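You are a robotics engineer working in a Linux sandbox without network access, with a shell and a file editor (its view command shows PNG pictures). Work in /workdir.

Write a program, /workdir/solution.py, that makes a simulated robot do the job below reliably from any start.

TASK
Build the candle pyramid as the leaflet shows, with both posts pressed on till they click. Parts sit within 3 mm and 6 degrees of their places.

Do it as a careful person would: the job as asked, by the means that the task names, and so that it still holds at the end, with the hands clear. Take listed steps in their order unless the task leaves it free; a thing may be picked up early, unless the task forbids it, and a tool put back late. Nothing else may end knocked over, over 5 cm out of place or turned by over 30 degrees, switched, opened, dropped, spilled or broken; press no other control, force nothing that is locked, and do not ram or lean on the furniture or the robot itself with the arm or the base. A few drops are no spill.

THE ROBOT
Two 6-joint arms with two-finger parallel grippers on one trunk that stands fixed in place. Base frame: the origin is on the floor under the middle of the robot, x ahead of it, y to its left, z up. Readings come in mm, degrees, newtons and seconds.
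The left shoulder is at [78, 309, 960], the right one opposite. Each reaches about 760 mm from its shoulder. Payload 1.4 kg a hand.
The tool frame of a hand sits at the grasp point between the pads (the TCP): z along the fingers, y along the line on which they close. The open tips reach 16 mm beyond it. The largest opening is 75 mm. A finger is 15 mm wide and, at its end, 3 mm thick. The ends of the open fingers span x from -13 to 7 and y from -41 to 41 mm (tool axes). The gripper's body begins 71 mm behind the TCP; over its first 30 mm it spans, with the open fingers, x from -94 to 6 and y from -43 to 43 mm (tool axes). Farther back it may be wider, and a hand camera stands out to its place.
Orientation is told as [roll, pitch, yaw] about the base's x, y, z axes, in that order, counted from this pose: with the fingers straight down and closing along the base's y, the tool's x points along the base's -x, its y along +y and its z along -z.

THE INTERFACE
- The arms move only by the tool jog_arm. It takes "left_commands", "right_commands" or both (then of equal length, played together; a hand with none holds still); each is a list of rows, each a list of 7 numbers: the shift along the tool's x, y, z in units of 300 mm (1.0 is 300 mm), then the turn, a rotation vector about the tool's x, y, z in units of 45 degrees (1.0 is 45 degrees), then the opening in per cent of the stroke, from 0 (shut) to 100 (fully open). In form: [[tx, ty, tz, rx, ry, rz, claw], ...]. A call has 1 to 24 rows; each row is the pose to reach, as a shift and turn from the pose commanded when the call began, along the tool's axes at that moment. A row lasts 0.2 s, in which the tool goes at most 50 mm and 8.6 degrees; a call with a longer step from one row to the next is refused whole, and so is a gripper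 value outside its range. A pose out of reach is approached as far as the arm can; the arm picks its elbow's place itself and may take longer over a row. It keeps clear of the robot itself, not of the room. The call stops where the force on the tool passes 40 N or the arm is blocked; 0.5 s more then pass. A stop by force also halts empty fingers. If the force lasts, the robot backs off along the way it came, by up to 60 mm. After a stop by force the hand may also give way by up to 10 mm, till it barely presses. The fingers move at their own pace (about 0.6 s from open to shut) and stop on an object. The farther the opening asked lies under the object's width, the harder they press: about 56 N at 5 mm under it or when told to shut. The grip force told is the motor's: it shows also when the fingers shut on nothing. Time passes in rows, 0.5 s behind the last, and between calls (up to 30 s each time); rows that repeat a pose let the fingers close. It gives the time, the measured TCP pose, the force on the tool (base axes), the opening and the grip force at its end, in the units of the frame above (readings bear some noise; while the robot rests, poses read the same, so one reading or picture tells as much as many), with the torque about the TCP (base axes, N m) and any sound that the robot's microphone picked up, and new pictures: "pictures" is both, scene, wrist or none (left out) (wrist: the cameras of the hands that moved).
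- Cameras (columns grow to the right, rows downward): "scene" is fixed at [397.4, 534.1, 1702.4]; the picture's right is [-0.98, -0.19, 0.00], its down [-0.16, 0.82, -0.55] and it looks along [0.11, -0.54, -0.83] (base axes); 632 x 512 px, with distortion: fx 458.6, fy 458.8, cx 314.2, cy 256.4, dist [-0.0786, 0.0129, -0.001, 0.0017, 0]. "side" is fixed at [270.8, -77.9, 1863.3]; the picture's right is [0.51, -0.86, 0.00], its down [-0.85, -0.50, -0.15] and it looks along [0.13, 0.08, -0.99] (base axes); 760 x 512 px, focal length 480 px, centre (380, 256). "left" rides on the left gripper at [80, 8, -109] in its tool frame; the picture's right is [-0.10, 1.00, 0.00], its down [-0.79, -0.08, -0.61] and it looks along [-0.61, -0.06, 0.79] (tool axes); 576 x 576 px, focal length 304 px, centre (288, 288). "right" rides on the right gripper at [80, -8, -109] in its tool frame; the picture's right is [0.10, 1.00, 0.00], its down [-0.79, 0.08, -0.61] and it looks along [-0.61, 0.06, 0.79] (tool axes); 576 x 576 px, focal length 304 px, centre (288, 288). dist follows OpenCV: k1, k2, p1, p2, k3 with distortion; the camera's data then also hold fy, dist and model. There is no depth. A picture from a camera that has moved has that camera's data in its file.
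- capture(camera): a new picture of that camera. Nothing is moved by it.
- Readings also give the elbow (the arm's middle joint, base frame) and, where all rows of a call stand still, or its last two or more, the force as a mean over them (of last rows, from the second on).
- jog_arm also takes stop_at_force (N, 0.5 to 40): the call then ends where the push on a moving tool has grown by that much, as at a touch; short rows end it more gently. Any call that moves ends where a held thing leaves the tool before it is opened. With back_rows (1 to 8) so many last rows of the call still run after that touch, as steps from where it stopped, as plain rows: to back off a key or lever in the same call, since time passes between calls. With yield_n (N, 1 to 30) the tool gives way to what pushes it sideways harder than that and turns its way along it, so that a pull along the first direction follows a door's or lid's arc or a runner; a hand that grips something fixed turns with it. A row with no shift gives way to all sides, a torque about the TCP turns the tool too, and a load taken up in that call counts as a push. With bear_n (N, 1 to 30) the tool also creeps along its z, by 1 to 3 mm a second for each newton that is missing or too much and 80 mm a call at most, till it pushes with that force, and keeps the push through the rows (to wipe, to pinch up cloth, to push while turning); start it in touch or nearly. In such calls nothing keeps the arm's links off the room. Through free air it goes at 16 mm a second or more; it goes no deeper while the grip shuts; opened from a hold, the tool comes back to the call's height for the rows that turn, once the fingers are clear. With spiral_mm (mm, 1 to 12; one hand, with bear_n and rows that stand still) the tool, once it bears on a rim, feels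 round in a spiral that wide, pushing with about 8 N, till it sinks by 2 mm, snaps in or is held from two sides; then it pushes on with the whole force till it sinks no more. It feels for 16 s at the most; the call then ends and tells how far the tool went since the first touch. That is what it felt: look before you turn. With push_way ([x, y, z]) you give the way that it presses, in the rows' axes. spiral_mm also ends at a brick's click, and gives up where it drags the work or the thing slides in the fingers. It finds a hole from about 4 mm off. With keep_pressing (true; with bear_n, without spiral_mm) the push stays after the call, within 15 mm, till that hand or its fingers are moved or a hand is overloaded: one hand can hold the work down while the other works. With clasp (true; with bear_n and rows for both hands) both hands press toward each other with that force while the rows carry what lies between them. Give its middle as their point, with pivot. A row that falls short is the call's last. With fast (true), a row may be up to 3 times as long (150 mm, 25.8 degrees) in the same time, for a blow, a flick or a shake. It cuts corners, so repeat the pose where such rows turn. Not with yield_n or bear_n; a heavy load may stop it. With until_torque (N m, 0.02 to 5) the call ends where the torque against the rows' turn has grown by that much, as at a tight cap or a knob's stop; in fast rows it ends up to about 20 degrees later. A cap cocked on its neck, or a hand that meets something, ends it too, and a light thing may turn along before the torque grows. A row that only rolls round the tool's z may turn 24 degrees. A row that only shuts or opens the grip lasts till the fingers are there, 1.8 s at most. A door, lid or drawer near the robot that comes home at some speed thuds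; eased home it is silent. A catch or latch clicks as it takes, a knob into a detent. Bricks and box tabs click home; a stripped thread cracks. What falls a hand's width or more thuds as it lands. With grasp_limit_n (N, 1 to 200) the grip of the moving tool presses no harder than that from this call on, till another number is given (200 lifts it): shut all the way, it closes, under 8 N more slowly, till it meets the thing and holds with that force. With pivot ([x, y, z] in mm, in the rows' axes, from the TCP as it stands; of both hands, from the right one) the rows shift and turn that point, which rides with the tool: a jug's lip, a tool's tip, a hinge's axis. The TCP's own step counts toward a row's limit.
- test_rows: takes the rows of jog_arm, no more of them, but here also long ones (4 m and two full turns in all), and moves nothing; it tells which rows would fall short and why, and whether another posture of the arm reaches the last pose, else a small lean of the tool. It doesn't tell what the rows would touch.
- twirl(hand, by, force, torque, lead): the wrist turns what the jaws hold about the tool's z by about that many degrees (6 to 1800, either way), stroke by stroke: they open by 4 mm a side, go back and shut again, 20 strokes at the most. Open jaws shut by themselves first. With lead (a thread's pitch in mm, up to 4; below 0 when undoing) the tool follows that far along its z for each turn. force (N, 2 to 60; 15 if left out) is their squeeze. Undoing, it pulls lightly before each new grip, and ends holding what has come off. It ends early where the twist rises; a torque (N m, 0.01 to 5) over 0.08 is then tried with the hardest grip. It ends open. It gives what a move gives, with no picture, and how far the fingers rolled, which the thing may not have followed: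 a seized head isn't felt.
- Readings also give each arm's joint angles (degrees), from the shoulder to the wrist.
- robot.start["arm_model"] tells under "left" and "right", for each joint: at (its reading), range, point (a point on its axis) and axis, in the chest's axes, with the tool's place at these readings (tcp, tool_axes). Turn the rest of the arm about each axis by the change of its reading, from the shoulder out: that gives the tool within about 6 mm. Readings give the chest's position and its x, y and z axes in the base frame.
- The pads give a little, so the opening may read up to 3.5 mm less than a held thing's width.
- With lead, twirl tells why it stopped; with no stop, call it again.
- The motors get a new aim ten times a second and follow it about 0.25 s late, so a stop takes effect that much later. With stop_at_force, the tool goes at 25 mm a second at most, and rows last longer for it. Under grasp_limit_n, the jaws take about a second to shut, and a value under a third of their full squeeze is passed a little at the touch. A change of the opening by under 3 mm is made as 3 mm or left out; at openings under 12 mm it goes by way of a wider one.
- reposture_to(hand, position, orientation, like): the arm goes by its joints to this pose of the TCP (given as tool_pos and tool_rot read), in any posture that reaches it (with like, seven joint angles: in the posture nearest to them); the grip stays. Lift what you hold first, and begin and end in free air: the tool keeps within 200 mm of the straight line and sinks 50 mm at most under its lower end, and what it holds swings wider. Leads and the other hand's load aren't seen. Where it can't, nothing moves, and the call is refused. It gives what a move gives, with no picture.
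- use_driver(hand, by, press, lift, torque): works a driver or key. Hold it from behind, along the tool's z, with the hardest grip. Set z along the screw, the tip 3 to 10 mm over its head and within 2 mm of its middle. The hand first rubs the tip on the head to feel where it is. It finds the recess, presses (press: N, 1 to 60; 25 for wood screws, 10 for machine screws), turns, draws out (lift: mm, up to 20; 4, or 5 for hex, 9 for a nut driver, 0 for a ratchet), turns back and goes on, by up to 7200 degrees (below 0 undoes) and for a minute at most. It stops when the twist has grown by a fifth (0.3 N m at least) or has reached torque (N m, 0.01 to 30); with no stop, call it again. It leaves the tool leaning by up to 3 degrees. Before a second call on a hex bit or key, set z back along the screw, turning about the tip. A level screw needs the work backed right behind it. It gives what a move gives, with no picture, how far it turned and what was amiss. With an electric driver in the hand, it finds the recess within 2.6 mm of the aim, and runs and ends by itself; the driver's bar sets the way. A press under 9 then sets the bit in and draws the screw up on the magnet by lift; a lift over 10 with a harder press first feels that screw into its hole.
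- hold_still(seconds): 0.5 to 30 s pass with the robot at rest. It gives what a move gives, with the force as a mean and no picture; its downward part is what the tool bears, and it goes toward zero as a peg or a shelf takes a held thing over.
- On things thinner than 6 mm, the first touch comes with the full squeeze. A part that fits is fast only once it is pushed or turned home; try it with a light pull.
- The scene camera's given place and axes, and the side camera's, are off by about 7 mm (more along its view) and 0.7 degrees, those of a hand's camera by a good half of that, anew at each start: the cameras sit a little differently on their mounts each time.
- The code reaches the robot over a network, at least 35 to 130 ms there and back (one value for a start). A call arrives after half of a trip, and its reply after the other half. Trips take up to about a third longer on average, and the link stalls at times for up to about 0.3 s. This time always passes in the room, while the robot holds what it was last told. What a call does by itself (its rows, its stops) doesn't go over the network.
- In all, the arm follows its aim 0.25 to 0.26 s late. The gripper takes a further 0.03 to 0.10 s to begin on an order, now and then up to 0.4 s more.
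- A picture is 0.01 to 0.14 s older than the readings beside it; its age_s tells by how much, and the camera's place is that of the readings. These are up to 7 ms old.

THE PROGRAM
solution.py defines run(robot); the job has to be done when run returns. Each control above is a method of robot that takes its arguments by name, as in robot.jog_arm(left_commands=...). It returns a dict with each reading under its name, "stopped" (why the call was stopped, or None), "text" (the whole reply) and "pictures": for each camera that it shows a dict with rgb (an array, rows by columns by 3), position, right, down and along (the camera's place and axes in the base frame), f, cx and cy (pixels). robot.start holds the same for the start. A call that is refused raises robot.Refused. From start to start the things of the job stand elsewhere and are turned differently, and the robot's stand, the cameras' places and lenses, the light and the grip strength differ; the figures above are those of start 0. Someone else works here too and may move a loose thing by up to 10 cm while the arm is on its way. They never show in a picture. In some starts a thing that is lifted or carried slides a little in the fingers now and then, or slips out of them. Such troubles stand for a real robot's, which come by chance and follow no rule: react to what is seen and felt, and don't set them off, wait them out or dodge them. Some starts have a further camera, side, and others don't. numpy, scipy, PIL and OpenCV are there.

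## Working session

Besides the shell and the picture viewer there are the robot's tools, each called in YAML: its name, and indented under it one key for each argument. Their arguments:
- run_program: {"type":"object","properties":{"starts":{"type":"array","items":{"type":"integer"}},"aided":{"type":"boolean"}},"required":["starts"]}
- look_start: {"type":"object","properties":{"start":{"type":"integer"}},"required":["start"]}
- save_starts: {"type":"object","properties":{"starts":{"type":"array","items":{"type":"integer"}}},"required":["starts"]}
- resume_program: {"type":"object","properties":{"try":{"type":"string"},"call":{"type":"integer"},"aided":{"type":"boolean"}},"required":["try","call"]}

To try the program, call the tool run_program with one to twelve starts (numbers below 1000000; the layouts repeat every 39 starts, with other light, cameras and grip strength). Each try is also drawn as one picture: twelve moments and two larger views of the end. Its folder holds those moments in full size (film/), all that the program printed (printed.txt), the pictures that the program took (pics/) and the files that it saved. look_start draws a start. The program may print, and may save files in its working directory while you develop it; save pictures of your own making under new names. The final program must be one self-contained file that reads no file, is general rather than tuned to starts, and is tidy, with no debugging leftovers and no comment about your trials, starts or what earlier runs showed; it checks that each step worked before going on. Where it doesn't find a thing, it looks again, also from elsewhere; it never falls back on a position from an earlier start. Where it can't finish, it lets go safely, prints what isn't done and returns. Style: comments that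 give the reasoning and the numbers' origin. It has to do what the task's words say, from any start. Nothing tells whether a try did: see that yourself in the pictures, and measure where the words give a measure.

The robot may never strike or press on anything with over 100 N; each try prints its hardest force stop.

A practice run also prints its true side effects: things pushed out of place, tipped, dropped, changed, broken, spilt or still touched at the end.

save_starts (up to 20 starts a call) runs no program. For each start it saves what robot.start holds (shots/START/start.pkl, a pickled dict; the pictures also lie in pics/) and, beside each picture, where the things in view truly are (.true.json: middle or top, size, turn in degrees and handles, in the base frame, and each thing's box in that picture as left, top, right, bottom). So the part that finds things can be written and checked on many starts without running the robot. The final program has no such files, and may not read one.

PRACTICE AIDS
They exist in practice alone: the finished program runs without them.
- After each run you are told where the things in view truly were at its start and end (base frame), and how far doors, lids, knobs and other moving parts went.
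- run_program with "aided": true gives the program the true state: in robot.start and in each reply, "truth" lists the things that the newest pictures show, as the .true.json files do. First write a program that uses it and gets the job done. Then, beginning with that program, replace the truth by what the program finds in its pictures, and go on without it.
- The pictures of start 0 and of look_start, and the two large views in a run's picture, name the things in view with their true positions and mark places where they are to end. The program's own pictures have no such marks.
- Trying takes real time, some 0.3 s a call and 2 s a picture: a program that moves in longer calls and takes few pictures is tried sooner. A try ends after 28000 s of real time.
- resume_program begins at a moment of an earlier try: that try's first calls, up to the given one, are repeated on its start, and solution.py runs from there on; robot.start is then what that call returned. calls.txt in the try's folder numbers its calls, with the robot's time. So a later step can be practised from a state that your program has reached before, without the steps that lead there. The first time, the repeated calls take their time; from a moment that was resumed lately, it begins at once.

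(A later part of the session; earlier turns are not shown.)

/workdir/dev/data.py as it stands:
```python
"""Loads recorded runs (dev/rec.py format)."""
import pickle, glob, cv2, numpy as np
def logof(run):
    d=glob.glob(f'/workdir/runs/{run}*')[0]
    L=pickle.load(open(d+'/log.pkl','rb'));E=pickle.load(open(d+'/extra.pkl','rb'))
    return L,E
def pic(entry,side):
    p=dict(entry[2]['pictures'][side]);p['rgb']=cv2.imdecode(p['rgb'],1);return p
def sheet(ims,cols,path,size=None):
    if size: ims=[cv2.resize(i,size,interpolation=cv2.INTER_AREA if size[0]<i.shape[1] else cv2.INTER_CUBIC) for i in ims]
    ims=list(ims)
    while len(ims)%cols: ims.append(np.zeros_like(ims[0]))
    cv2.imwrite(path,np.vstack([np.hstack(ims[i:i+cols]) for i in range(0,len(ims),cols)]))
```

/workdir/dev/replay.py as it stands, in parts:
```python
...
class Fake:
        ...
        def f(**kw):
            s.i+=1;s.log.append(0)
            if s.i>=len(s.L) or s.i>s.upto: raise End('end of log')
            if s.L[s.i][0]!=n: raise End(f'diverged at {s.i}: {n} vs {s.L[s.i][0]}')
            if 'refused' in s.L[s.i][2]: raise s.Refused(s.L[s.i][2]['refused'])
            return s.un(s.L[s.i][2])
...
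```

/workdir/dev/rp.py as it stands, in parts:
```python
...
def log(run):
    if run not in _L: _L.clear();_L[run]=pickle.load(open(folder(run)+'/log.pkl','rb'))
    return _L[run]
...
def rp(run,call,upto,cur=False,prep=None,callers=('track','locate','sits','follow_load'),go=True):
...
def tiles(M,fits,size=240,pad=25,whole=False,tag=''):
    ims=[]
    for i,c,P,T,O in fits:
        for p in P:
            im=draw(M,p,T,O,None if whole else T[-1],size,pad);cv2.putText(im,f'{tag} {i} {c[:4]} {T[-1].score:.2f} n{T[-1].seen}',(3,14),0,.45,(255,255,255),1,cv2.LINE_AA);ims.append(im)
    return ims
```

```bash
cd /workdir; cat src/20_arm.py
```

```text
# --------------------------------------------------------------------------------------------
# The arms
# --------------------------------------------------------------------------------------------

# Link lengths and joint ranges are those of robot.start["arm_model"]; the ranges are cut by the
# few degrees that an aim has to lie ahead of a joint, and so that the elbow never locks straight.
WRIST_TO_TOOL = turn("y", 90) @ shift(44, 0, 166.3)
UPPER_ARM, FOREARM = 264.0, np.hypot(245, 60)
LOWEST = np.array([-140, -80, 30, -84, 7, -113])
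HIGHEST = np.array([165, 110, 168, 84, 173, 113])
# Per joint, in degrees, measured by moving it slowly to and fro: how far the aim must lead before
# friction lets the link go, the middle of that band against the arm's weight, and how far the
# motor, whose angle is what is read, runs ahead of the link in the gears' play.
FRICTION = np.array([0.5, 1.35, 1.1, 1.2, 0.92, 0.75])
BALANCE = np.array([0, -0.15, -0.4, 0, 0, 0])
PLAY = np.array([0.25, 0.08, 0.04, 0.06, 0.06, 0.08])
TRAIL = np.array([0.35, 0, 0.4, 1, 1, 0.85])  # rows by which the joints trail the shoulder
SAG = np.array([0.7, 0.35, 0.45])  # degrees that the lifting joints give with the arm stretched out
STIFFNESS = np.array([80, 80, 80, 10, 10, 10])  # N m per radian, from torque readings against lead
STROKE = 75.0  # the gripper's largest opening
# One stage of a run-in, about 8.5 mm down, and four sets of joints that may steer it: the shoulder
# alone, and with one, two or three joints of the wrist.
RUN_IN = np.array([0, 1.1, 0, -0.8, 0.6, 0.4])
SHOULDER, PLUMB, STEERING, TURNING = np.array([[0, 1, 0, 0, 0, 0], [0, 1, 0, 1, 0, 0],
                                               [0, 1, 0, 1, 1, 0], [0, 1, 0, 1, 1, 1]])


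class Hitch(Exception):
    """A step did not work as planned; the caller may look again and try anew."""


def links(sign, q):
    """Poses of the elbow, the wrist and the tool; sign is 1 for the left arm, -1 for the right."""
    q = np.moveaxis(np.asarray(q, float), -1, 0)
    elbow = (shift(60, 300 * sign, 960) @ turn("z", -sign * q[0]) @ shift(20) @ turn("y", q[1])
             @ shift(z=UPPER_ARM) @ turn("y", q[2] - 90))
    wrist = elbow @ shift(245, 0, 60) @ turn("y", q[3])
    tool = wrist @ shift(74) @ turn("z", sign * (q[4] - 90)) @ turn("x", -sign * q[5])
    return elbow, wrist, tool @ WRIST_TO_TOOL


def angles(sign, tool):
    """The inverse of links(). A pose that is too far away yields a straight elbow."""
    flange = tool @ inv(WRIST_TO_TOOL)
    centre = flange[..., :3, 3] - [60, 300 * sign, 960]
    swing = bearing(centre)
    flange = turn("z", -swing) @ flange
    pitch = np.arctan2(-flange[..., 2, 0], flange[..., 0, 0])
    sweep = np.degrees(np.arcsin(np.clip(flange[..., 1, 0], -1, 1)))
    rest = turn("z", -sweep) @ turn("y", -np.degrees(pitch)) @ flange
    roll = np.degrees(np.arctan2(rest[..., 2, 1], rest[..., 1, 1]))
    out = np.hypot(centre[..., 0], centre[..., 1]) - 20 - 74 * np.cos(pitch)
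    up = centre[..., 2] + 74 * np.sin(pitch)
    bend = np.arccos(np.clip(
        (out ** 2 + up ** 2 - UPPER_ARM ** 2 - FOREARM ** 2) / (2 * UPPER_ARM * FOREARM), -1, 1))
    shoulder = np.degrees(np.arctan2(out, up) - np.arctan2(FOREARM * np.sin(bend),
                                                           UPPER_ARM + FOREARM * np.cos(bend)))
    elbow = np.degrees(bend + np.arctan2(60, 245))
    return np.stack([-sign * swing, shoulder, elbow, np.degrees(pitch) - shoulder - elbow + 90,
                     90 + sign * sweep, -sign * roll], -1)


def joint_errors(flaws, q):
    """How far the links truly stand from their readings: six zero errors, and a sag of the three
    lifting joints that grows with the reach of the weight they carry. The reaches are weighted
    by the links' rough masses, and scaled to about 1 with the arm stretched out."""
    upper, fore, hand = np.moveaxis(np.radians(np.cumsum(q[..., 1:4], -1) - [0, 90, 90]), -1, 0)
    hand = np.cos(hand) * (74 + 70 * np.sin(np.radians(q[..., 4])))
    fore = 1.25 * (245 * np.cos(fore) + 60 * np.sin(fore)) + hand
    upper = 1.6 * UPPER_ARM * np.sin(upper) + fore
    errors = flaws[:6] + np.zeros_like(q)
    errors[..., 1:4] += flaws[6:9] * np.stack([upper / 800, fore / 400, hand / 150], -1)
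    return errors


class Arm:
    """One arm. Poses are true ones, as far as the calibration knows; q holds the links' angles as
    the robot counts them, and aim the angles that the motors were last told."""

    def __init__(self, robot, side):
        self.robot, self.side, self.partner = robot, side, None
        self.sign = 1 if side == "left" else -1
        self.flaws, self.trunk = np.r_[np.zeros(6), SAG], np.eye(4)
        self.grey = np.array([0.05, -0.12])  # the table's usual hue, till it has been measured
        self.claw, self.sounds = 100.0, ""
        self.load = self.hold = self.grip = None  # what is held, how, and its pose in the hand
        self.note(robot.start, stopped=True)
        self.astray = True  # whether the robot's own aim may differ from this one
        self.mount = self.given_mount = (inv(links(self.sign, self.aim)[2])
                                         @ camera_pose(robot.start["pictures"][side]))

    def note(self, reply, stopped=False):
        """Takes in the readings. After a stop, the aim is at or near the pose that is read."""
        roll, pitch, yaw = reply[self.side + "_tool_rot"]
        self.note_pose(shift(*reply[self.side + "_tool_pos"]) @ turn("z", yaw) @ turn("y", pitch)
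                       @ turn("x", roll) @ FINGERS_DOWN, stopped)
        self.width = reply[self.side + "_width"]
        self.sounds += reply.get("heard", "")

    def note_pose(self, read, stopped=False):
        """A motor that is pulled by its aim has taken up the play on that side."""
        motors = angles(self.sign, read)
        if stopped:
            self.aim = motors
        self.q = motors - PLAY * np.tanh((self.aim - motors) / 0.4)

    @property
    def tool(self):
        return self.links(self.q)[2]

    def links(self, q):
        return [self.trunk @ link for link in links(self.sign, q + joint_errors(self.flaws, q))]

    def angles(self, tool):
        """Angles that put the tool at a pose, and whether the joints allow them."""
        true = angles(self.sign, inv(self.trunk) @ tool)
        q = true - joint_errors(self.flaws, true - joint_errors(self.flaws, true))
        return q, ((q > LOWEST) & (q < HIGHEST)).all(-1) & (true[..., 2] > 20)

    def send(self, aims, **options):
        """Plays joint aims as rows, each counted from the aim at the start of its call."""
        for first in range(0, len(aims), 24):
            batch = np.array(aims[first:first + 24])
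            steps = inv(links(self.sign, self.aim)[2]) @ links(self.sign, batch)[2]
            turns = Rotation.from_matrix(steps[:, :3, :3]).as_rotvec(degrees=True)
            rows = np.c_[steps[:, :3, 3] / 300, turns / 45, np.full(len(batch), self.claw)]
            try:
                reply = self.robot.jog_arm(**{self.side + "_commands": rows.tolist()}, **options)
            except self.robot.Refused as refusal:
                raise Hitch(f"the {self.side} arm refused a move: {refusal}") from refusal
            self.aim = batch[-1]
            trouble = reply["stopped"] or ("out of reach" in reply["text"] and "out of reach")
            for arm in self, self.partner:  # a stop resets the aims of both
                arm.note(reply, bool(trouble))
                if trouble or arm.astray:
                    arm.restate()
            if self.load and self.width < 1:
                self.load, trouble = None, f"the {self.load.kind.name} has slipped out"
            if trouble:
                raise Hitch(f"the {self.side} arm stopped: {trouble}")

    def restate(self):
        """Tells the robot the aim outright, as rows alone would carry a difference on for good."""
        pose, self.astray = links(self.sign, self.aim)[2] @ inv(FINGERS_DOWN), True
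        orientation = Rotation.from_matrix(pose[:3, :3]).as_euler("xyz", degrees=True)
        with suppress(self.robot.Refused):
            reply = self.robot.reposture_to(
                hand=self.side, position=pose[:3, 3].tolist(), orientation=orientation.tolist(),
                like=np.insert(self.aim, 2, 0).tolist())  # the third of seven joints is a dummy
            self.astray = bool(reply["stopped"])
            self.note(reply, self.astray)

    def rows_between(self, start, end, pace, ahead=0):
        """Steps of at most pace mm; a degree counts as 5.5 mm, as in a row's limits. A long move
        starts and ends gently, so that the soft arm does not swing. Each joint is told its way so
        many rows ahead."""
        count = 1
        while True:
            parts = np.minimum((np.arange(1, count + 1)[:, None] + ahead) / count, 1)
            path = start + (end - start) * (parts if count < 5 else np.sin(parts * np.pi / 2) ** 2)
            tools = links(self.sign, np.r_[[start], path])[2]
            steps = inv(tools[:-1]) @ tools[1:]
            degrees = max(np.degrees(Rotation.from_matrix(steps[:, :3, :3]).magnitude()).max(),
                          abs(np.diff(np.r_[[start], path], axis=0)).max())
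            longest = max(norm(steps[:, :3, 3], axis=1).max(), 5.5 * degrees)
            if longest <= pace:
                return list(path)
            count += 1

    def follow(self, path, pace, rest=0):
        """Moves the links through a list of angles, good to a few mm. Each joint's aim runs ahead
        by most of its friction, and the move first waits for the joints that have to turn back.
        In a fast move the joints that trail the others are also told their way earlier."""
        aims, last, lead = [self.aim], self.q, self.aim - self.q
        for q in path:
            way = np.sign(q - last) * (abs(q - last) > 0.1)
            needed = 0.8 * way * FRICTION + BALANCE
            lead, before = np.where(way * (needed - lead) > 0, needed, lead), lead
            if len(aims) == 1 and abs(lead - before).max() > 0.6:
                aims += self.rows_between(self.aim, last + lead, 40)
                aims += aims[-1:] * (pace < 20)
            aims += self.rows_between(aims[-1], q + lead, pace, TRAIL * (pace >= 20))
            last = q
        self.send(aims[1:] + aims[-1:] * rest)

    def closest(self, tool):
        """The angles that come closest to a pose, using a part of the reserve that the planned
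        limits leave. A degree counts as a mm, so the hand leans before it leaves its way."""
        q, bounds = self.angles(tool)[0], (LOWEST - 3, HIGHEST + 3)
        if (q == np.clip(q, *bounds)).all():
            return q
        best = least_squares(lambda q: gap(self.links(q)[2], tool, tool[:3, 3]),
                             np.clip(q, *bounds), bounds=bounds)
        if norm(best.fun) > 12:
            raise Hitch(f"the {self.side} arm cannot reach along a line")
        return best.x

    def slide(self, goal, pace=10):
        """Goes straight to a pose, by way of postures about 15 mm apart."""
        start = self.tool
        step = gap(start, goal, start[:3, 3])
        count = 1 + int(max(norm(step[:3]) / 15, norm(step[3:]) / 6))
        self.follow([self.closest(nudged(start, step * part, start[:3, 3]))
                     for part in np.arange(1, count + 1) / count], pace)

    def relax(self):
        """Takes the strain off whatever the hand is holding."""
        self.send(self.rows_between(self.aim, self.q + BALANCE, 25))

    def rates(self, point):
        """Shift of a point (tool frame) and turn of the tool per degree of each joint."""
        tools = self.links(self.q + np.eye(7, 6, -1) / 100)[2]
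        return np.transpose([gap(tools[0], t, carry(tools[0], point)) * 100 for t in tools[1:]])

    def before(self, goal, stages, steering=STEERING):
        """The posture from which so many stages of descend() lead to a pose."""
        return self.angles(goal)[0] - stages * RUN_IN * steering

    def wind_up(self, goal, stages, steering):
        """Goes to that posture."""
        self.slide(self.links(self.before(goal, stages, steering))[2], 12)

    def descend(self, goal, point, stages=1, steering=STEERING, newtons=0):
        """Takes the next of the stages that bring a point (tool frame) to its place at a goal pose.

        A joint that turns back has to cross its friction band, whose width is known only to some
        mm at the tool, while one that goes on keeps its lead and follows within about 1 mm. So as
        few joints as possible steer, each in one direction, and the others are left at rest."""
        # Yaw matters for the bar alone, where a degree is 1.2 mm at the posts.
        weights = np.array([1, 1, 1, 0, 0, 1.2 * steering[5]])
        rates = weights[:, None] * self.rates(point) * steering
        error = weights * gap(self.tool, goal, carry(self.tool, point))
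        step = np.linalg.solve(rates.T @ rates + 0.06 * np.eye(6), rates.T @ error) / stages
        way = np.sign(step) * (abs(step) > 0.08)
        # A joint that is under way shows its true friction, which is blended with the usual one.
        taut = way * (self.aim - self.q - BALANCE) / FRICTION
        lead = way * FRICTION * np.where((taut > 0.4) & (taut < 1.7), (1 + taut) / 2, 1) + BALANCE
        self.send(np.linspace(self.aim, self.q + step + lead + self.strain(point, newtons), 5)[1:])

    def strain(self, point, newtons):
        """The leads with which a point (tool frame) pushes straight down. The joints are springs of
        unlike stiffness: an aim straight below would fold the wrist and shove the work away."""
        return np.degrees(np.degrees(-newtons * self.rates(point)[2] / 1000) / STIFFNESS)

    def press(self, point, newtons):
        """Pushes down for half a second. The robot may end a hard push as blocked; whether it was
        enough is for the caller to hear."""
        rest = self.q + self.strain(point, 2)
        ramp = self.rows_between(rest, self.q + self.strain(point, newtons), 42)
        with suppress(Hitch):
            self.send([rest, *ramp, ramp[-1], ramp[-1], *ramp[-2::-1], rest])

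    def set_width(self, width):
        self.claw = float(np.clip(width / STROKE * 100, 0, 100))
        self.send([self.aim])

    def squeeze(self, newtons):
        """Under 8 N the fingers shut slowly, so a round thing that they meet off its middle is
        only pushed aside, not shot away. The full force comes after that."""
        self.claw = 0.0
        for limit in (7, newtons):
            self.send([self.aim] * 2, grasp_limit_n=limit)


def camera_pose(picture):
    """The camera's pose: x to the picture's right, y down it, z along the view."""
    pose = shift(*picture["position"])
    pose[:3, :3] = Rotation.from_matrix(
        np.transpose([picture["right"], picture["down"], picture["along"]])).as_matrix()
    return pose
```

```bash
cd /workdir/dev; cat > t394.py <<'E'
import sys,traceback
from rp import *
def prep(M):
    class X(Exception): pass
    M.SETBACKS=(M.Hitch,)
try:
    M=rp('043_start394',640,900,prep=prep)
    print(M.end)
except Exception:
    traceback.print_exc()
E
timeout 550 python t394.py 2>&1 | tail -30; grep -n "HITCH" -B12 -A3 ../runs/043_start394/trace.txt | head -80
```

```text
Traceback (most recent call last):
  File "/workdir/dev/t394.py", line 7, in <module>
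    M=rp('043_start394',640,900,prep=prep)
  File "/workdir/dev/rp.py", line 32, in rp
    M.B.build()
    ~~~~~~~~~^^
  File "/workdir/runs/043_start394/solution.py", line 2022, in build
    self.advance(*seat)
    ~~~~~~~~~~~~^^^^^^^
  File "/workdir/runs/043_start394/solution.py", line 1935, in advance
    self.handled, arm, hold, stop = plan(self, self.loose(kind), self.place(host, place), depth)
                                    ~~~~^^^^^^^^^^^^^^^^^^^^^^^^^^^^^^^^^^^^^^^^^^^^^^^^^^^^^^^^
  File "/workdir/runs/043_start394/solution.py", line 1465, in plan
    arriving = (tables + onward[:, None, None]).min(0)
                ~~~~~~~^~~~~~~~~~~~~~~~~~~~~~~
ValueError: setting an array element with a sequence. The requested array has an inhomogeneous shape after 2 dimensions. The detected shape was (9, 2) + inhomogeneous part.
393-636   width 23.80 24.00
394-643   load 0.65 [-0.8 -0.1 0.2 0.5 0.3 1.2] 1
395-643   track 0.67 0.67 [0.0 0.0 -0.0 -0.0 -0.1 -0.0]
396-643   look [-17.5 4.8 48.8 2.7 -0.0 -0.8]
397-647   load 0.70 [-0.1 0.1 -0.0 0.4 0.0 0.0] 1
398-647   track 0.66 0.68 [-0.0 0.1 -0.2 0.1 -0.2 0.0]
399-647   look [-7.5 1.0 44.3 1.6 -1.8 1.0]
400-650   load 0.71 [0.0 0.0 0.1 -0.0 0.1 -0.0] 1
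401-650   track 0.66 0.71 [0.0 -0.1 0.2 -0.0 0.0 -0.0]
402-650   look [-3.1 0.9 34.1 0.8 -1.5 0.5]
403-651   mouth [2.3 1.3 3.5 -0.1 -1.4 0.1]
404-652   sunk [2.9 1.9 -1.9 -0.4 -1.0 0.1]
405:655 HITCH the right arm stopped: out of reach
406-689   turn 0.00 5.03
407-689   track 0.62
408-697   turn 0 1.58
--
414-697   sits candle [0.1 -0.3 1.2] 0.34 0.75 108
415-697   sits candle [-0.5 0.2 0.8] 0.55 0.65 105
416-697   sits candle [-0.2 0.1 0.8] 0.43 0.71 106
417-697   sits singer [-2.9 1.5 -2.4] 0.98 0.71 167
418-697   sits singer [-2.9 1.5 -2.4] 0.98 0.00 0
419-703   turn 0 1.28
420-703   track 0.55
421-703   sits singer [1.0 -0.5 -5.4] 4.32 0.28 211
422-703   stock fan [-1.0 0.1 0.5] 0.81 490
423-703   stock spindle [-0.4 -0.9 0.1] 0.66 260
424-703   stock singer [0.7 0.7 3.9] 0.76 636
425-703 == singer call 703
426:703 HITCH setting an array element with a sequence. The requested array has an inhomogeneous shape after 2 dimensions. The detected shape was (9, 2) + inhomogeneous part.
427-734   turn 0.00 5.45
428-734   track 0.61
429-743   turn 0 1.25
--
436-743   sits candle [-0.5 0.2 0.8] 0.52 0.65 104
437-743   sits candle [-0.9 -0.4 0.5] 0.79 0.60 59
438-743   sits singer [0.0 1.3 -0.4] 0.09 0.79 169
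439-743   sits singer [0.3 0.1 0.8] 0.05 0.77 265
440-743   sits cup [-0.4 0.2 -0.5] 1.65 0.68 229
441-743   sits cup [-0.2 -0.5 -0.5] 1.23 0.45 11
442-743   sits cup [-0.2 -0.1 -0.5] 1.69 0.64 249
443-743   sits cup [-0.4 -0.2 0.3] 1.52 0.70 139
444-743   stock fan [-0.7 -1.1 0.3] 0.81 509
445-743   stock spindle [-0.4 -1.3 0.3] 0.73 343
446-743   stock singer [-1.2 -1.7 1.5] 0.47 587
447-743 == singer call 743
448:743 HITCH setting an array element with a sequence. The requested array has an inhomogeneous shape after 2 dimensions. The detected shape was (9, 2) + inhomogeneous part.
449-775   turn 0.00 5.09
450-775   track 0.62
451-784   turn 0 1.21
--
458-784   sits candle [0.1 0.4 0.3] 0.22 0.68 106
459-784   sits candle [-0.1 0.0 0.7] 0.56 0.67 95
460-784   sits singer [-0.1 1.0 0.1] 0.16 0.79 173
461-784   sits singer [0.1 0.2 1.2] 0.85 0.79 186
462-784   sits cup [-0.2 0.6 -0.5] 1.39 0.65 216
463-784   sits cup [-1.2 -0.2 -0.1] 2.55 0.52 111
464-784   sits cup [-0.3 0.3 -0.9] 1.32 0.60 183
465-784   sits cup [0.1 0.0 -0.2] 1.34 0.66 175
466-784   stock fan [0.0 -0.7 -0.1] 0.80 511
467-784   stock spindle [0.3 -0.2 -0.8] 0.64 314
468-784   stock singer [-0.1 0.4 3.7] 0.62 560
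469-784 == singer call 784
470:784 HITCH setting an array element with a sequence. The requested array has an inhomogeneous shape after 2 dimensions. The detected shape was (9, 2) + inhomogeneous part.
471-815   turn 0.00 4.13
472-815   track 0.61
473-824   turn 0 1.31
--
480-824   sits candle [0.1 0.3 0.7] 0.20 0.69 106
481-824   sits candle [0.0 -0.4 0.1] 0.39 0.67 79
482-824   sits singer [-0.3 1.5 0.0] 0.89 0.79 154
483-824   sits singer [0.0 0.2 1.7] 1.26 0.78 184
484-824   sits cup [-0.4 0.4 -0.7] 1.29 0.69 227
485-824   sits cup [-1.1 -0.8 -0.4] 2.28 0.56 91
486-824   sits cup [-0.2 -0.1 -0.5] 1.40 0.67 173
487-824   sits cup [0.2 -0.3 0.0] 2.20 0.64 138
488-824   stock fan [-0.8 -0.1 0.5] 0.80 494
489-824   stock spindle [0.9 -1.1 -0.7] 0.67 251
490-824   stock singer [0.5 1.5 3.6] 0.67 630
491-824 == singer call 824
```

```bash
cd /workdir/dev; cat > t394.py <<'E'
import sys,traceback
from rp import *
from data import sheet
M=rp('043_start394',640,703)
L=M.L
for i in range(650,658):
    e=L[i]
    print(i,str({k:(np.round(v,3).tolist()[-1] if 'commands' in k else v) for k,v in e[1].items()})[:200] if isinstance(e,(tuple,list)) else list(e.keys()))
print(type(L[654]), len(L[654]))
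F=[f for f in M.FITS if f[1]=='sits' and f[3][-1].kind.name=='singer']
print([(f[0],round(f[3][-1].score,2),f[3][-1].seen) for f in F])
sheet(tiles(M,F[-6:]),4,'/workdir/v/x.png')
E
timeout 550 python t394.py 2>&1 | tail -30; cat c1.py
```

```text
650 {'camera': 'left'}
651 {'right_commands': [0.019, -0.011, 0.035, -0.008, 0.02, 0.016, 0.0]}
652 {'right_commands': [0.001, 0.008, 0.022, -0.032, -0.001, -0.012, 0.0]}
653 {'right_commands': [0.036, 0.019, 0.048, -0.061, 0.054, 0.026, 0.0]}
654 {'hand': 'right', 'position': [462.7, -92.50000000000004, 940.1], 'orientation': [0.19999999999999393, -19.299999999999997, 93.09999999999998], 'like': [25.66302427207987, 39.302383268634486, 0.0, 59.
655 {'hand': 'left', 'position': [304.6999999999998, -112.2999999999999, 1014.8000000000001], 'orientation': [-8.099999999999994, -56.5, -26.300000000000004], 'like': [65.7411914299229, 9.832782027881041,
656 {'left_commands': [-0.014, -0.001, -0.004, 0.002, -0.011, -0.008, 53.333]}
657 {'right_commands': [-0.007, -0.004, -0.009, 0.01, -0.005, -0.004, 0.0]}
<class 'tuple'> 3
[(697, np.float64(0.71), np.int64(167)), (697, np.float64(0.71), np.int64(169)), (697, 0.0, 0), (697, 0.0, 0), (703, np.float64(0.28), np.int64(211)), (703, np.float64(0.24), np.int64(209))]
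from bank import *
import sys
K=Bank(sys.argv[1])
for i in range(int(sys.argv[2]),int(sys.argv[3])+1):
    n,k,r=K.L[i]
    if n=='jog_arm':
        s='left' if 'left_commands' in k else 'right'
        print(i,s,len(k[s+'_commands']),'t%.1f'%r['clock'],np.array(r[s+'_tool_pos']),np.array(r[s+'_tool_rot']),'F',np.array(r[s+'_force']),'w',r[s+'_width'],r['stopped'],r.get('heard',''))
    else: print(i,n,k)
```

```bash
cd /workdir; cat src/60_bench.py
```

```text
# --------------------------------------------------------------------------------------------
# The bench: what stands where, and how the arms get about
# --------------------------------------------------------------------------------------------

# How many there are of each part. Large things come first, as they hide the small ones.
PARTS = {TURNTABLE: 1, FAN: 1, POST: 2, SPINDLE: 1, CANDLE: 4, BAR: 1, SINGER: 3, CUP: 4}
# Hand poses (x, y, yaw, tilt) from which the left camera covers its half of the table.
SURVEY = [(250, 370, 55, 0), (350, 390, 15, 10), (450, 370, 5, 25), (450, 190, -15, 25),
          (360, 170, -15, 10), (260, 170, -72, 0), (235, 170, -12, 0), (240, 350, -65, 0),
          (260, 330, 0, 0)]
SURVEY_HEIGHTS = (985, 1030, 1085)  # at the first, the tips pass 35 mm over the spindle
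PARKED = np.array([-20.0, -22, 112, 62, 90, 0])  # drawn back, with the hand high and outward
WALL = 615  # the bench stands in a corner; its wall is about 650 mm to the right of the base
MARGIN = 22  # kept in fast moves, which stray by up to about 10 mm


def cell(points):
    """Index into maps of the GROUND grid."""
    index = np.round((points[..., :2] - GROUND[0, 0, :2]) / 3).astype(int)
    return tuple(np.moveaxis(np.clip(index, 0, np.subtract(GROUND.shape[:2], 1)), -1, 0))


def spheres(arm, q, width, loaded=True):
    """All of an arm's spheres and the points of its load, as centres and radii."""
    groups = arm_spheres(arm, q, width)
    if arm.load and loaded:
        skin = arm.load.kind.skin
        groups.append((carry(arm.links(q)[2] @ arm.grip, skin), np.zeros(len(skin))))
    return np.concatenate([c for c, _ in groups], -2), np.concatenate([r for _, r in groups])


def apart(first, second):
    """The distance between the arms, less a berth of 15 mm. Each is given as (arm, angles,
    opening), the first with a stack of angles."""
    def whole(arm, q, width):
        centres, radii = spheres(arm, q, width)
        elbow = arm.links(q)[0][..., None, :3, 3]
        upper = elbow + ((60, 300 * arm.sign, 960) - elbow) * [[0.2], [0.4], [0.6]]  # the upper arm
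        return np.concatenate([centres, upper], -2), np.r_[radii, 42, 42, 42]
    (centres, radii), (others, sizes) = whole(*first), whole(*second)
    berths = radii[:, None] + sizes + 15
    return np.array([(cdist(each, others) - berths).min() for each in centres])


class Bench:
    """Knows the things and the ground, and moves the arms among them."""

    def __init__(self, robot):
        self.robot, self.arms = robot, [Arm(robot, side) for side in ("left", "right")]
        self.arms[0].partner, self.arms[1].partner = self.arms[::-1]
        self.things, self.base = [], None
        # Maps of the ground's height, and of how far around each place it is flat and bare.
        self.floor, self.room = np.full(GROUND.shape[:2], TRAY), np.zeros(GROUND.shape[:2])
        self.unknown = TRAY + SPINDLE.height - 5  # how high things not yet found may reach
        self.wall, self.back = -510, np.inf  # the room's limits to the right and ahead
        self.tours = 0  # how often the table has been looked over
        self.vacated = []  # the places from which things have gone
        self.handled = None  # the part that is being worked on
        self.aimed, self.failed = np.eye(4), []  # tool poses: the last tried, and those that failed

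    def built(self):
        return [self.base] + [thing for thing in self.things if thing.host]

    def loose(self, kind):
        return [thing for thing in self.things if thing.kind is kind and not thing.host]

    def missing(self, kind):
        return PARTS[kind] - sum(thing.kind is kind for thing in self.things)

    def besides(self, thing):
        return [other for other in self.things if other is not thing]

    def look(self, arm):
        """Takes a picture. Its camera's place also tells where the arm has come to rest."""
        raw = self.robot.capture(camera=arm.side)["pictures"][arm.side]
        arm.note_pose(camera_pose(raw) @ inv(arm.given_mount))
        if arm.load:
            arm.load.pose = arm.tool @ arm.grip
        return Picture(arm, raw, self.arms)

    def clearance(self, arm, q, width, handled=None):
        """For a stack of postures, the distances from things and from the ground; the robot's own
        parts count as things. In planning for a thing to be handled, that thing, any load and the
        other arm, which can make way, are left out."""
        centres, radii = spheres(arm, q, width, not handled)
        x, y, z = np.moveaxis(centres, -1, 0)
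        # The robot guards the slab by its own readings, and by the aim, which leads by up to 9 mm.
        read = carry(links(arm.sign, q)[2] @ inv(arm.links(q)[2]), centres)
        slab = np.minimum(slab_distance(centres) - 4, slab_distance(read) - 9)
        shoulders = np.maximum(np.hypot(x - 60, abs(y) - 300) - 60, z - 1020)
        fixed = np.minimum(np.minimum(slab, shoulders), y - self.wall) - radii
        room = np.minimum(fixed.min(1), 30)  # more than that is of no interest
        for thing in set(self.things) - {handled, arm.load}:
            reach = thing.extent() + room[:, None] + radii
            near = cdist([thing.middle()], centres.reshape(-1, 3)).reshape(reach.shape) < reach
            if near.any():
                postures, parts = near.nonzero()
                np.minimum.at(room, postures, thing.distance(centres[near]) - radii[parts])
        if not handled:
            other = arm.partner
            room = np.minimum(room, apart((arm, q, width), (other, other.q, other.width)))
        return room, (z - radii - np.maximum(self.floor[cell(centres)], self.unknown)).min(1)

    def free(self, arm, q):
        """The room that an arm as it is, with its load, would have in a stack of postures."""
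        return np.minimum(*self.clearance(arm, q, arm.width))

    def route(self, arm, goal):
        """The shortest chain of joint-space lines to a posture that keeps the margin, or as much
        of it as its ends allow. Lines are only checked once a shortest chain uses them."""
        ends = np.array([arm.q, goal])
        tools, rooms = arm.links(ends)[2], np.array(self.clearance(arm, ends, arm.width))[:, None]
        if rooms[0, 0, 1] < -5:
            raise Hitch(f"the {arm.side} arm's goal is blocked")
        # The chain may pass straight over its ends, or through their postures drawn back.
        lifted, allowed = arm.angles(shift(z=np.array([[15, 35, 60, 100, 150, 210]]).T) @ tools)
        bent = (ends[:, None] + list(product((-14, 0, 14), (-45, -28, -14, -5), (-20, 0, 20, 40),
                                             (-30, 0, 30), [0], [0]))).reshape(-1, 6)
        vias = np.r_[lifted[allowed], bent[((bent > LOWEST) & (bent < HIGHEST)).all(1)]]

        def clear(q):
            # The room has to grow with the distance from an end, and fast among unknown things.
            away = cdist(arm.links(q)[2][:, :3, 3], tools[:, :3, 3])
            least = rooms - 1.5 + 0.12 * away
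            least[1] += np.clip(-rooms[1], 0, 0.5 * away)
            return (self.clearance(arm, q, arm.width) > np.minimum(least.min(2), MARGIN)).all(0)
        nodes = np.r_[ends, vias[clear(vias)]]
        places = arm.links(nodes)[2][:, :3, 3]
        lengths = cdist(places, places) + 2 * cdist(nodes, nodes)
        costs, checked = lengths + 80, set()  # each corner means a stop, which takes time
        for _ in range(600):
            before, path = dijkstra(costs, indices=0, return_predecessors=True)[1], [1]
            while path[0] > 0:
                path.insert(0, before[path[0]])
            if path[0] < 0:
                break
            for i, j in sorted(set(zip(path, path[1:])) - checked):
                if not clear(np.linspace(nodes[i], nodes[j], 3 + int(lengths[i, j] / 14))).all():
                    costs[i, j] = costs[j, i] = np.inf
                    break
                checked.add((i, j))
            else:
                return nodes[path[1:]]
        raise Hitch(f"the {arm.side} arm finds no clear way")

    def travel(self, arm, goal, rest=3):
        """Goes to a posture at three quarters of the top speed, and lets the arm settle."""
        *vias, goal = self.route(arm, goal)
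        for q in vias:
            arm.follow([q], 36)
        arm.follow([goal], 36, rest)

    def park(self, arm):
        if abs(arm.q - PARKED).max() > 5:
            self.travel(arm, PARKED, rest=0)

    def viewpoints(self, arm, target, ranges):
        """Free postures in which the camera has a target in the part of its picture that the
        fingers leave open."""
        yaw, tilt, far, above, aside = np.transpose(list(product(
            np.arange(-130, 71, 12) * arm.sign, range(-8, 73, 10), ranges, (14, 27), (-18, 0, 18))))
        tools = hand_pose((0, 0, 0), yaw, tilt)
        eyes = tools @ arm.mount @ turn("x", above) @ turn("y", aside)
        tools[:, :3, 3] = target - eyes[:, :3, 2] * far[:, None] - eyes[:, :3, 3]
        q, allowed = arm.angles(tools)
        allowed &= ~behind_slab(target, (tools @ arm.mount)[:, :3, 3], 25)
        # Behind the kit stands the leaflet, which leans back by 30 degrees, a slope of 0.58.
        foremost = carry(tools, [(0, 0, 0), (-94, 0, -85)])  # the fingers and the body's corner
        allowed &= (foremost @ (1, 0, -0.58) < self.back - 0.58 * TABLE).all(1)
        return q[allowed][self.free(arm, q[allowed]) > MARGIN + 3]

    def best_view(self, arm, points, ranges, beside=None, spare=None):
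        """Goes to where the camera sees most of some points, from close by and across the sight
        line from an earlier camera. spare is a posture that the other arm is going to take."""
        target, other = points.mean(0), arm.partner
        q = self.viewpoints(arm, target, ranges)
        if spare is not None:
            q = q[apart((arm, q, arm.width), (other, spare, STROKE)) > MARGIN]
        eyes = (arm.links(q)[2] @ arm.mount)[:, :3, 3]
        starts, ends = np.tile(points, (len(q), 1)), np.repeat(eyes, len(points), 0)
        hidden = np.any([thing.hides(starts, ends) for thing in self.things], 0)
        ways = (ends - starts) / norm(ends - starts, axis=1, keepdims=True)
        for centres, radii in arm_spheres(other, other.q, other.width):
            along = np.maximum(ways @ centres.T - (ways * starts).sum(1, keepdims=True), 0)
            hidden |= (cdist(starts, centres) ** 2 - along ** 2 < (1.25 * radii + 2) ** 2).any(1)
        distances = norm(eyes - target, axis=1)
        merits = (1.05 - hidden.reshape(len(q), len(points)).mean(1)) / distances
        if beside is not None:
            across = norm(np.cross(eyes - target, beside - target), axis=1)
            merits *= 0.1 + across / distances / norm(beside - target)
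        q = q[np.argsort(-merits * (1 - norm(q - arm.q, axis=1) / 1500))]  # a short way is a bonus
        for _ in range(8):
            if len(q):
                with suppress(Hitch):
                    return self.travel(arm, q[0])
                q = q[norm(q - q[0], axis=1) > 30]
        raise Hitch(f"the {arm.side} camera finds no viewpoint")

    def inspect(self, place):
        """Close pictures of a place from two sides, as far as the nearer arm gets there."""
        arm, pictures = self.arms[int(place[1] < 0)], []
        self.park(arm.partner)
        with suppress(Hitch):
            for _ in range(2):
                self.best_view(arm, place + circle(22, 8), (200, 250, 310, 380),
                               pictures[0].pose[:3, 3] if pictures else None)
                pictures.append(self.look(arm))
        return pictures

    def tour(self):
        """Pictures of the whole table, from higher up if the hand holds something long. Each
        further tour looks from somewhat other poses."""
        pictures, veer = [], (0, 18, -18)[self.tours % 3]
        self.tours += 1
        for arm in self.arms:
            self.park(arm.partner)
            for x, y, yaw, tilt in SURVEY:
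                q, allowed = arm.angles(hand_pose((x, (y - veer) * arm.sign, SURVEY_HEIGHTS),
                                                  (yaw + veer) * arm.sign, tilt))
                with suppress(Hitch):
                    for posture in q[allowed & (self.free(arm, q) > MARGIN)][:1]:
                        self.travel(arm, posture)
                        pictures.append(self.look(arm))
        return pictures

    def sight(self, pictures, sightings):
        """Adds the base's pose in each picture that shows it well, and calibrates by them all.
        Returns the arm of each sighting that agrees with the outcome."""
        for picture in pictures:
            picture.refresh()
            if self.base and not picture.shows(self.base.middle() + circle(70, 8)).any():
                continue
            seen = sight_base(picture, self.base.pose if self.things else None)
            if seen.score > 0.5:
                self.base = self.base or Thing(BASE, shift(*seen.pose[:2, 3], TABLE)
                                               @ turn("z", bearing(seen.pose[:, 0])))
                flipped = seen.pose[:3, 0] @ self.base.pose[:3, 0] < 0
                sightings[picture] = inv(picture.pose) @ seen.pose @ turn("z", 180 * flipped)
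        if not sightings:
            raise Hitch("the pyramid's base is not to be seen")
        misfits = calibrate(self.arms, sightings.items(), self.base)
        trace("sight", len(misfits), misfits, self.base.pose[:3, 3])
        self.things = [self.base]
        return [picture.arm for picture, misfit in zip(sightings, misfits) if misfit < 2]

    def survey(self):
        """Calibrates both arms on the base, then finds the parts and the trays."""
        self.things, self.base = [], None
        pictures, sightings = self.tour(), {}
        for arm in self.arms:
            find_mount(arm, [each for each in pictures if each.arm is arm])
        self.sight(pictures, sightings)
        self.wall = self.base.pose[1, 3] - WALL
        for arm in self.arms[::-1]:
            self.park(arm.partner)
            # Postures that differ as much as can be tell the joints' errors apart.
            choice = self.viewpoints(arm, self.base.middle(), (300, 350, 410))
            chosen = [choice[np.argmin(norm(choice - choice.mean(0), axis=1))]]
            while len(chosen) < 6:
                scale = np.array([2, 2, 2, 1, 1, 0.6])
                chosen.append(choice[cdist(choice * scale, chosen * scale).min(1).argmax()])
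            while chosen:
                with suppress(Hitch):
                    self.travel(arm, chosen.pop(cdist([arm.q], chosen).argmin()))
                    pictures.append(self.look(arm))
        for _ in range(2):
            agreeing = self.sight([each for each in pictures if each not in sightings], sightings)
        if min(map(agreeing.count, self.arms)) < 5 or len(agreeing) < 0.8 * len(sightings):
            raise Hitch("the views of the base do not agree")
        for picture in pictures:
            picture.refresh()
        for arm in self.arms:
            balance_colours(arm, pictures, self.base)
        self.find_parts(pictures, 0.09)
        self.map_floor(pictures)
        self.back = max(thing.middle()[0] + thing.kind.radius for thing in self.things)

    def find_parts(self, pictures, doubt, mercy=0):
        """Searches for all that is missing. Close looks keep over what has not been found yet."""
        for kind in PARTS:
            if self.missing(kind):
                self.unknown = TRAY + max(each.height for each in PARTS if self.missing(each))
                self.find(pictures, kind, doubt, kind.passing - mercy)
        self.unknown = 0

    def find(self, pictures, kind, doubt, passing):
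        """Adds the best matches for those things of a kind that are not accounted for. A match
        that lies, or that passes by less than doubt, is looked at from close by first."""
        def vacant(point):
            return all(thing.distance(point[None])[0] > 1 for thing in self.things)

        def is_plain(match, spare):
            return match.score > passing + spare and lean(match.pose) < 10

        def accept(match):
            trace("found", kind.name, match.middle(), lean(match.pose), match.score)
            self.things.append(match)
            if kind in HOLDERS and lean(match.pose) < 10:
                self.things.append(Thing(HOLDERS[kind], shift(*match.pose[:2, 3], TRAY)))
        ground, matches = GROUND.copy(), []
        ground[norm(GROUND - self.base.middle(), axis=2) < BASE.radius, 2] += 22  # the base's top
        for place in candidates(pictures, kind, ground, self.missing(kind) + 12):
            if self.missing(kind) and vacant(place + (0, 0, np.mean(kind.marks))):
                match = recognise(pictures, kind, place, self.things)
                if is_plain(match, 2 * doubt) and vacant(match.middle()):
                    accept(match)
                elif match.score > 0.15:
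                    matches.append(match)
        doubtful = [match for match in matches if not is_plain(match, doubt)]
        looks = self.missing(kind) + 3
        while self.missing(kind) and matches:
            match = max(matches, key=lambda thing: thing.score)
            matches.remove(match)
            if not vacant(match.middle()):
                continue
            if match in doubtful and looks:
                looks -= 1
                mark = carry(match.pose, (0, 0, np.mean(kind.marks)))
                pictures += self.inspect(mark)
                place = np.r_[mark[:2], ground[cell(mark)][2]]
                matches.append(recognise(pictures, kind, place, self.things, match.pose))
            elif match.score > passing:
                accept(match)

    def map_floor(self, pictures):
        """Tells trays from table by colour; hidden ground is taken to be like the nearest seen."""
        def solid(mask, size):
            return cv2.morphologyEx(np.uint8(mask), cv2.MORPH_OPEN, np.ones((size, size))) > 0
        shape, shares = GROUND.shape[:2], []
        for colour, height in (("grey", TABLE), ("wood", TRAY)):
            points = GROUND.reshape(-1, 3) + (0, 0, height - GROUND_LEVEL)
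            ayes, views = votes(pictures, points, colour, self.things)
            shares.append(cv2.GaussianBlur((ayes / (views + 0.3)).reshape(shape), (0, 0), 0.8))
        table, tray = shares[0] > 0.55, solid(shares[1] > 0.45, 4)
        hidden = cv2.dilate(np.uint8(views.reshape(shape) < 1), np.ones((5, 5))) > 0
        strange = solid(~(table | tray | hidden), 5)
        tray = tray[tuple(distance_transform_edt(~(table | tray), return_indices=True)[1])]
        self.floor = np.where(cv2.dilate(np.uint8(tray), np.ones((2, 2))), TRAY, TABLE)
        # The room's floor may look like the table, so only the ground among the things is trusted.
        rims = np.concatenate([thing.middle() + circle(thing.kind.radius + 25, 16)
                               for thing in self.things])
        among = cv2.fillConvexPoly(np.zeros(shape, np.uint8),
                                   cv2.convexHull(np.int32(cell(rims)[::-1]).T), 1) > 0
        self.room = 3 * sum(distance_transform_edt(among & ~strange & level)
                            for level in (tray, ~tray))
```

View /workdir/v/x.png

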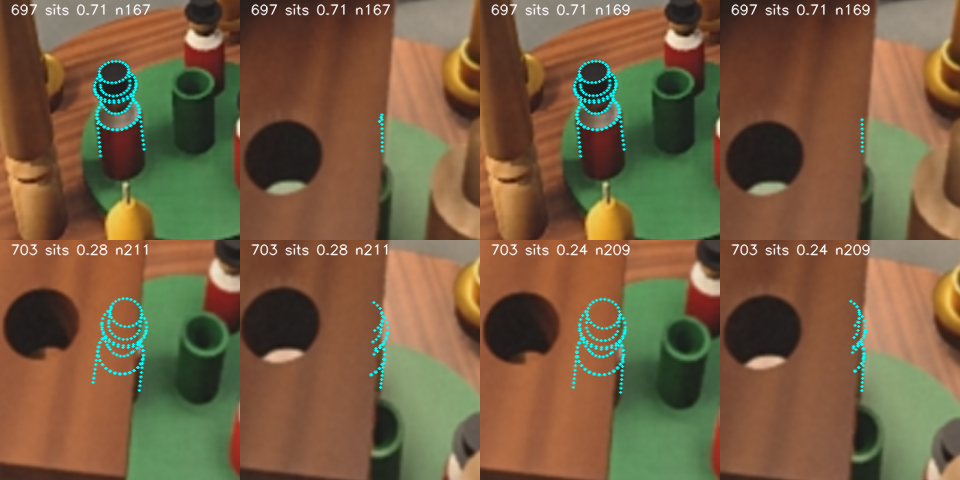

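```bash
cd /workdir/dev; cat > t394b.py <<'E'
from rp import *
L=log('043_start394')
for i in (651,652,653):
    print(i,L[i][2]['text'][:900]);print()
E
python t394b.py
```

```text
651 clock: 1197.4
left_tool_pos: [304.8, -112.0, 1014.6]
left_tool_rot: [-8.1, -56.4, -26.3]
left_force: [-2.7, 4.4, -0.8]
left_ft_torque: [0.08, 0.05, 0.05]
left_width: 39.9
left_grasp_force: 0.1
left_joint angles: [65.7, 9.8, 0.0, 101.6, 15.6, 114.5, 22.7]
left_elbow: [87.0, 240.9, 1219.9]
right_tool_pos: [463.1, -92.9, 954.3]
right_tool_rot: [-1.7, -20.0, 93.6]
right_force: [-1.0, 0.6, 1.5]
right_ft_torque: [0.02, 0.06, 0.09]
right_width: 23.8
right_grasp_force: 30.0
right_joint angles: [25.6, 37.3, 0.0, 59.9, 73.4, 72.2, -66.2]
right_elbow: [222.0, -222.0, 1170.0]
right joints allow a turn about the tool's z of: [190.0, -50.0]
chest position: [-0.0, 0.0, 960.1]
chest axes: [[1.0, 0.0, 0.0], [0.0, 1.0, 0.0], [0.0, 0.0, 1.0]]

652 clock: 1198.9
left_tool_pos: [304.8, -112.2, 1014.7]
left_tool_rot: [-8.1, -56.5, -26.3]
left_force: [-1.1, 4.2, -1.4]
left_ft_torque: [0.01, 0.04, 0.06]
left_width: 39.9
left_grasp_force: 0.0
left_joint angles: [65.7, 9.8, 0.0, 101.5, 15.6, 114.5, 22.7]
left_elbow: [87.0, 240.9, 1219.9]
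right_tool_pos: [463.4, -92.0, 949.0]
right_tool_rot: [-1.2, -19.8, 93.5]
right_force: [-4.5, -2.1, 1.1]
right_ft_torque: [0.02, -0.08, 0.02]
right_width: 23.8
right_grasp_force: 30.0
right_joint angles: [25.7, 38.0, 0.0, 59.9, 73.2, 72.2, -66.3]
right_elbow: [225.1, -220.9, 1167.8]
right joints allow a turn about the tool's z of: [190.0, -50.0]
chest position: [-0.0, 0.0, 960.1]
chest axes: [[1.0, 0.0, 0.0], [0.0, 1.0, 0.0], [0.0, 0.0, 1.0]]

653 clock: 1200.0
left_tool_pos: [304.7, -112.3, 1014.8]
left_tool_rot: [-8.1, -56.5, -26.3]
left_force: [-1.8, 4.5, -0.6]
left_ft_torque: [0.04, 0.04, 0.09]
left_width: 39.9
left_grasp_force: 0.0
left_joint angles: [65.7, 9.8, 0.0, 101.5, 15.6, 114.5, 22.7]
left_elbow: [87.0, 240.9, 1219.9]
right_tool_pos: [462.7, -92.5, 940.1]
right_tool_rot: [0.2, -19.3, 93.1]
right_force: [-5.4, -1.5, -0.5]
right_ft_torque: [0.04, -0.03, 0.02]
right_width: 23.8
right_grasp_force: 30.0
right_joint angles: [25.7, 39.2, 0.0, 59.9, 73.4, 72.1, -66.3]
right_elbow: [228.1, -219.1, 1165.0]
right hand out of reach, approached as far as the arm can: row 2 (row 2: the arm would meet the other arm; short by 7.0 mm and 1.0 degrees)
right joints allow a turn about the tool's z of: [190.0, -50.0]
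chest position: [-0.0, 0.0, 960.1]
chest axes: [[1.0, 0.0, 0.0], [0.0, 1.0, 0.0], [0.0, 0.0, 1.0]]
```

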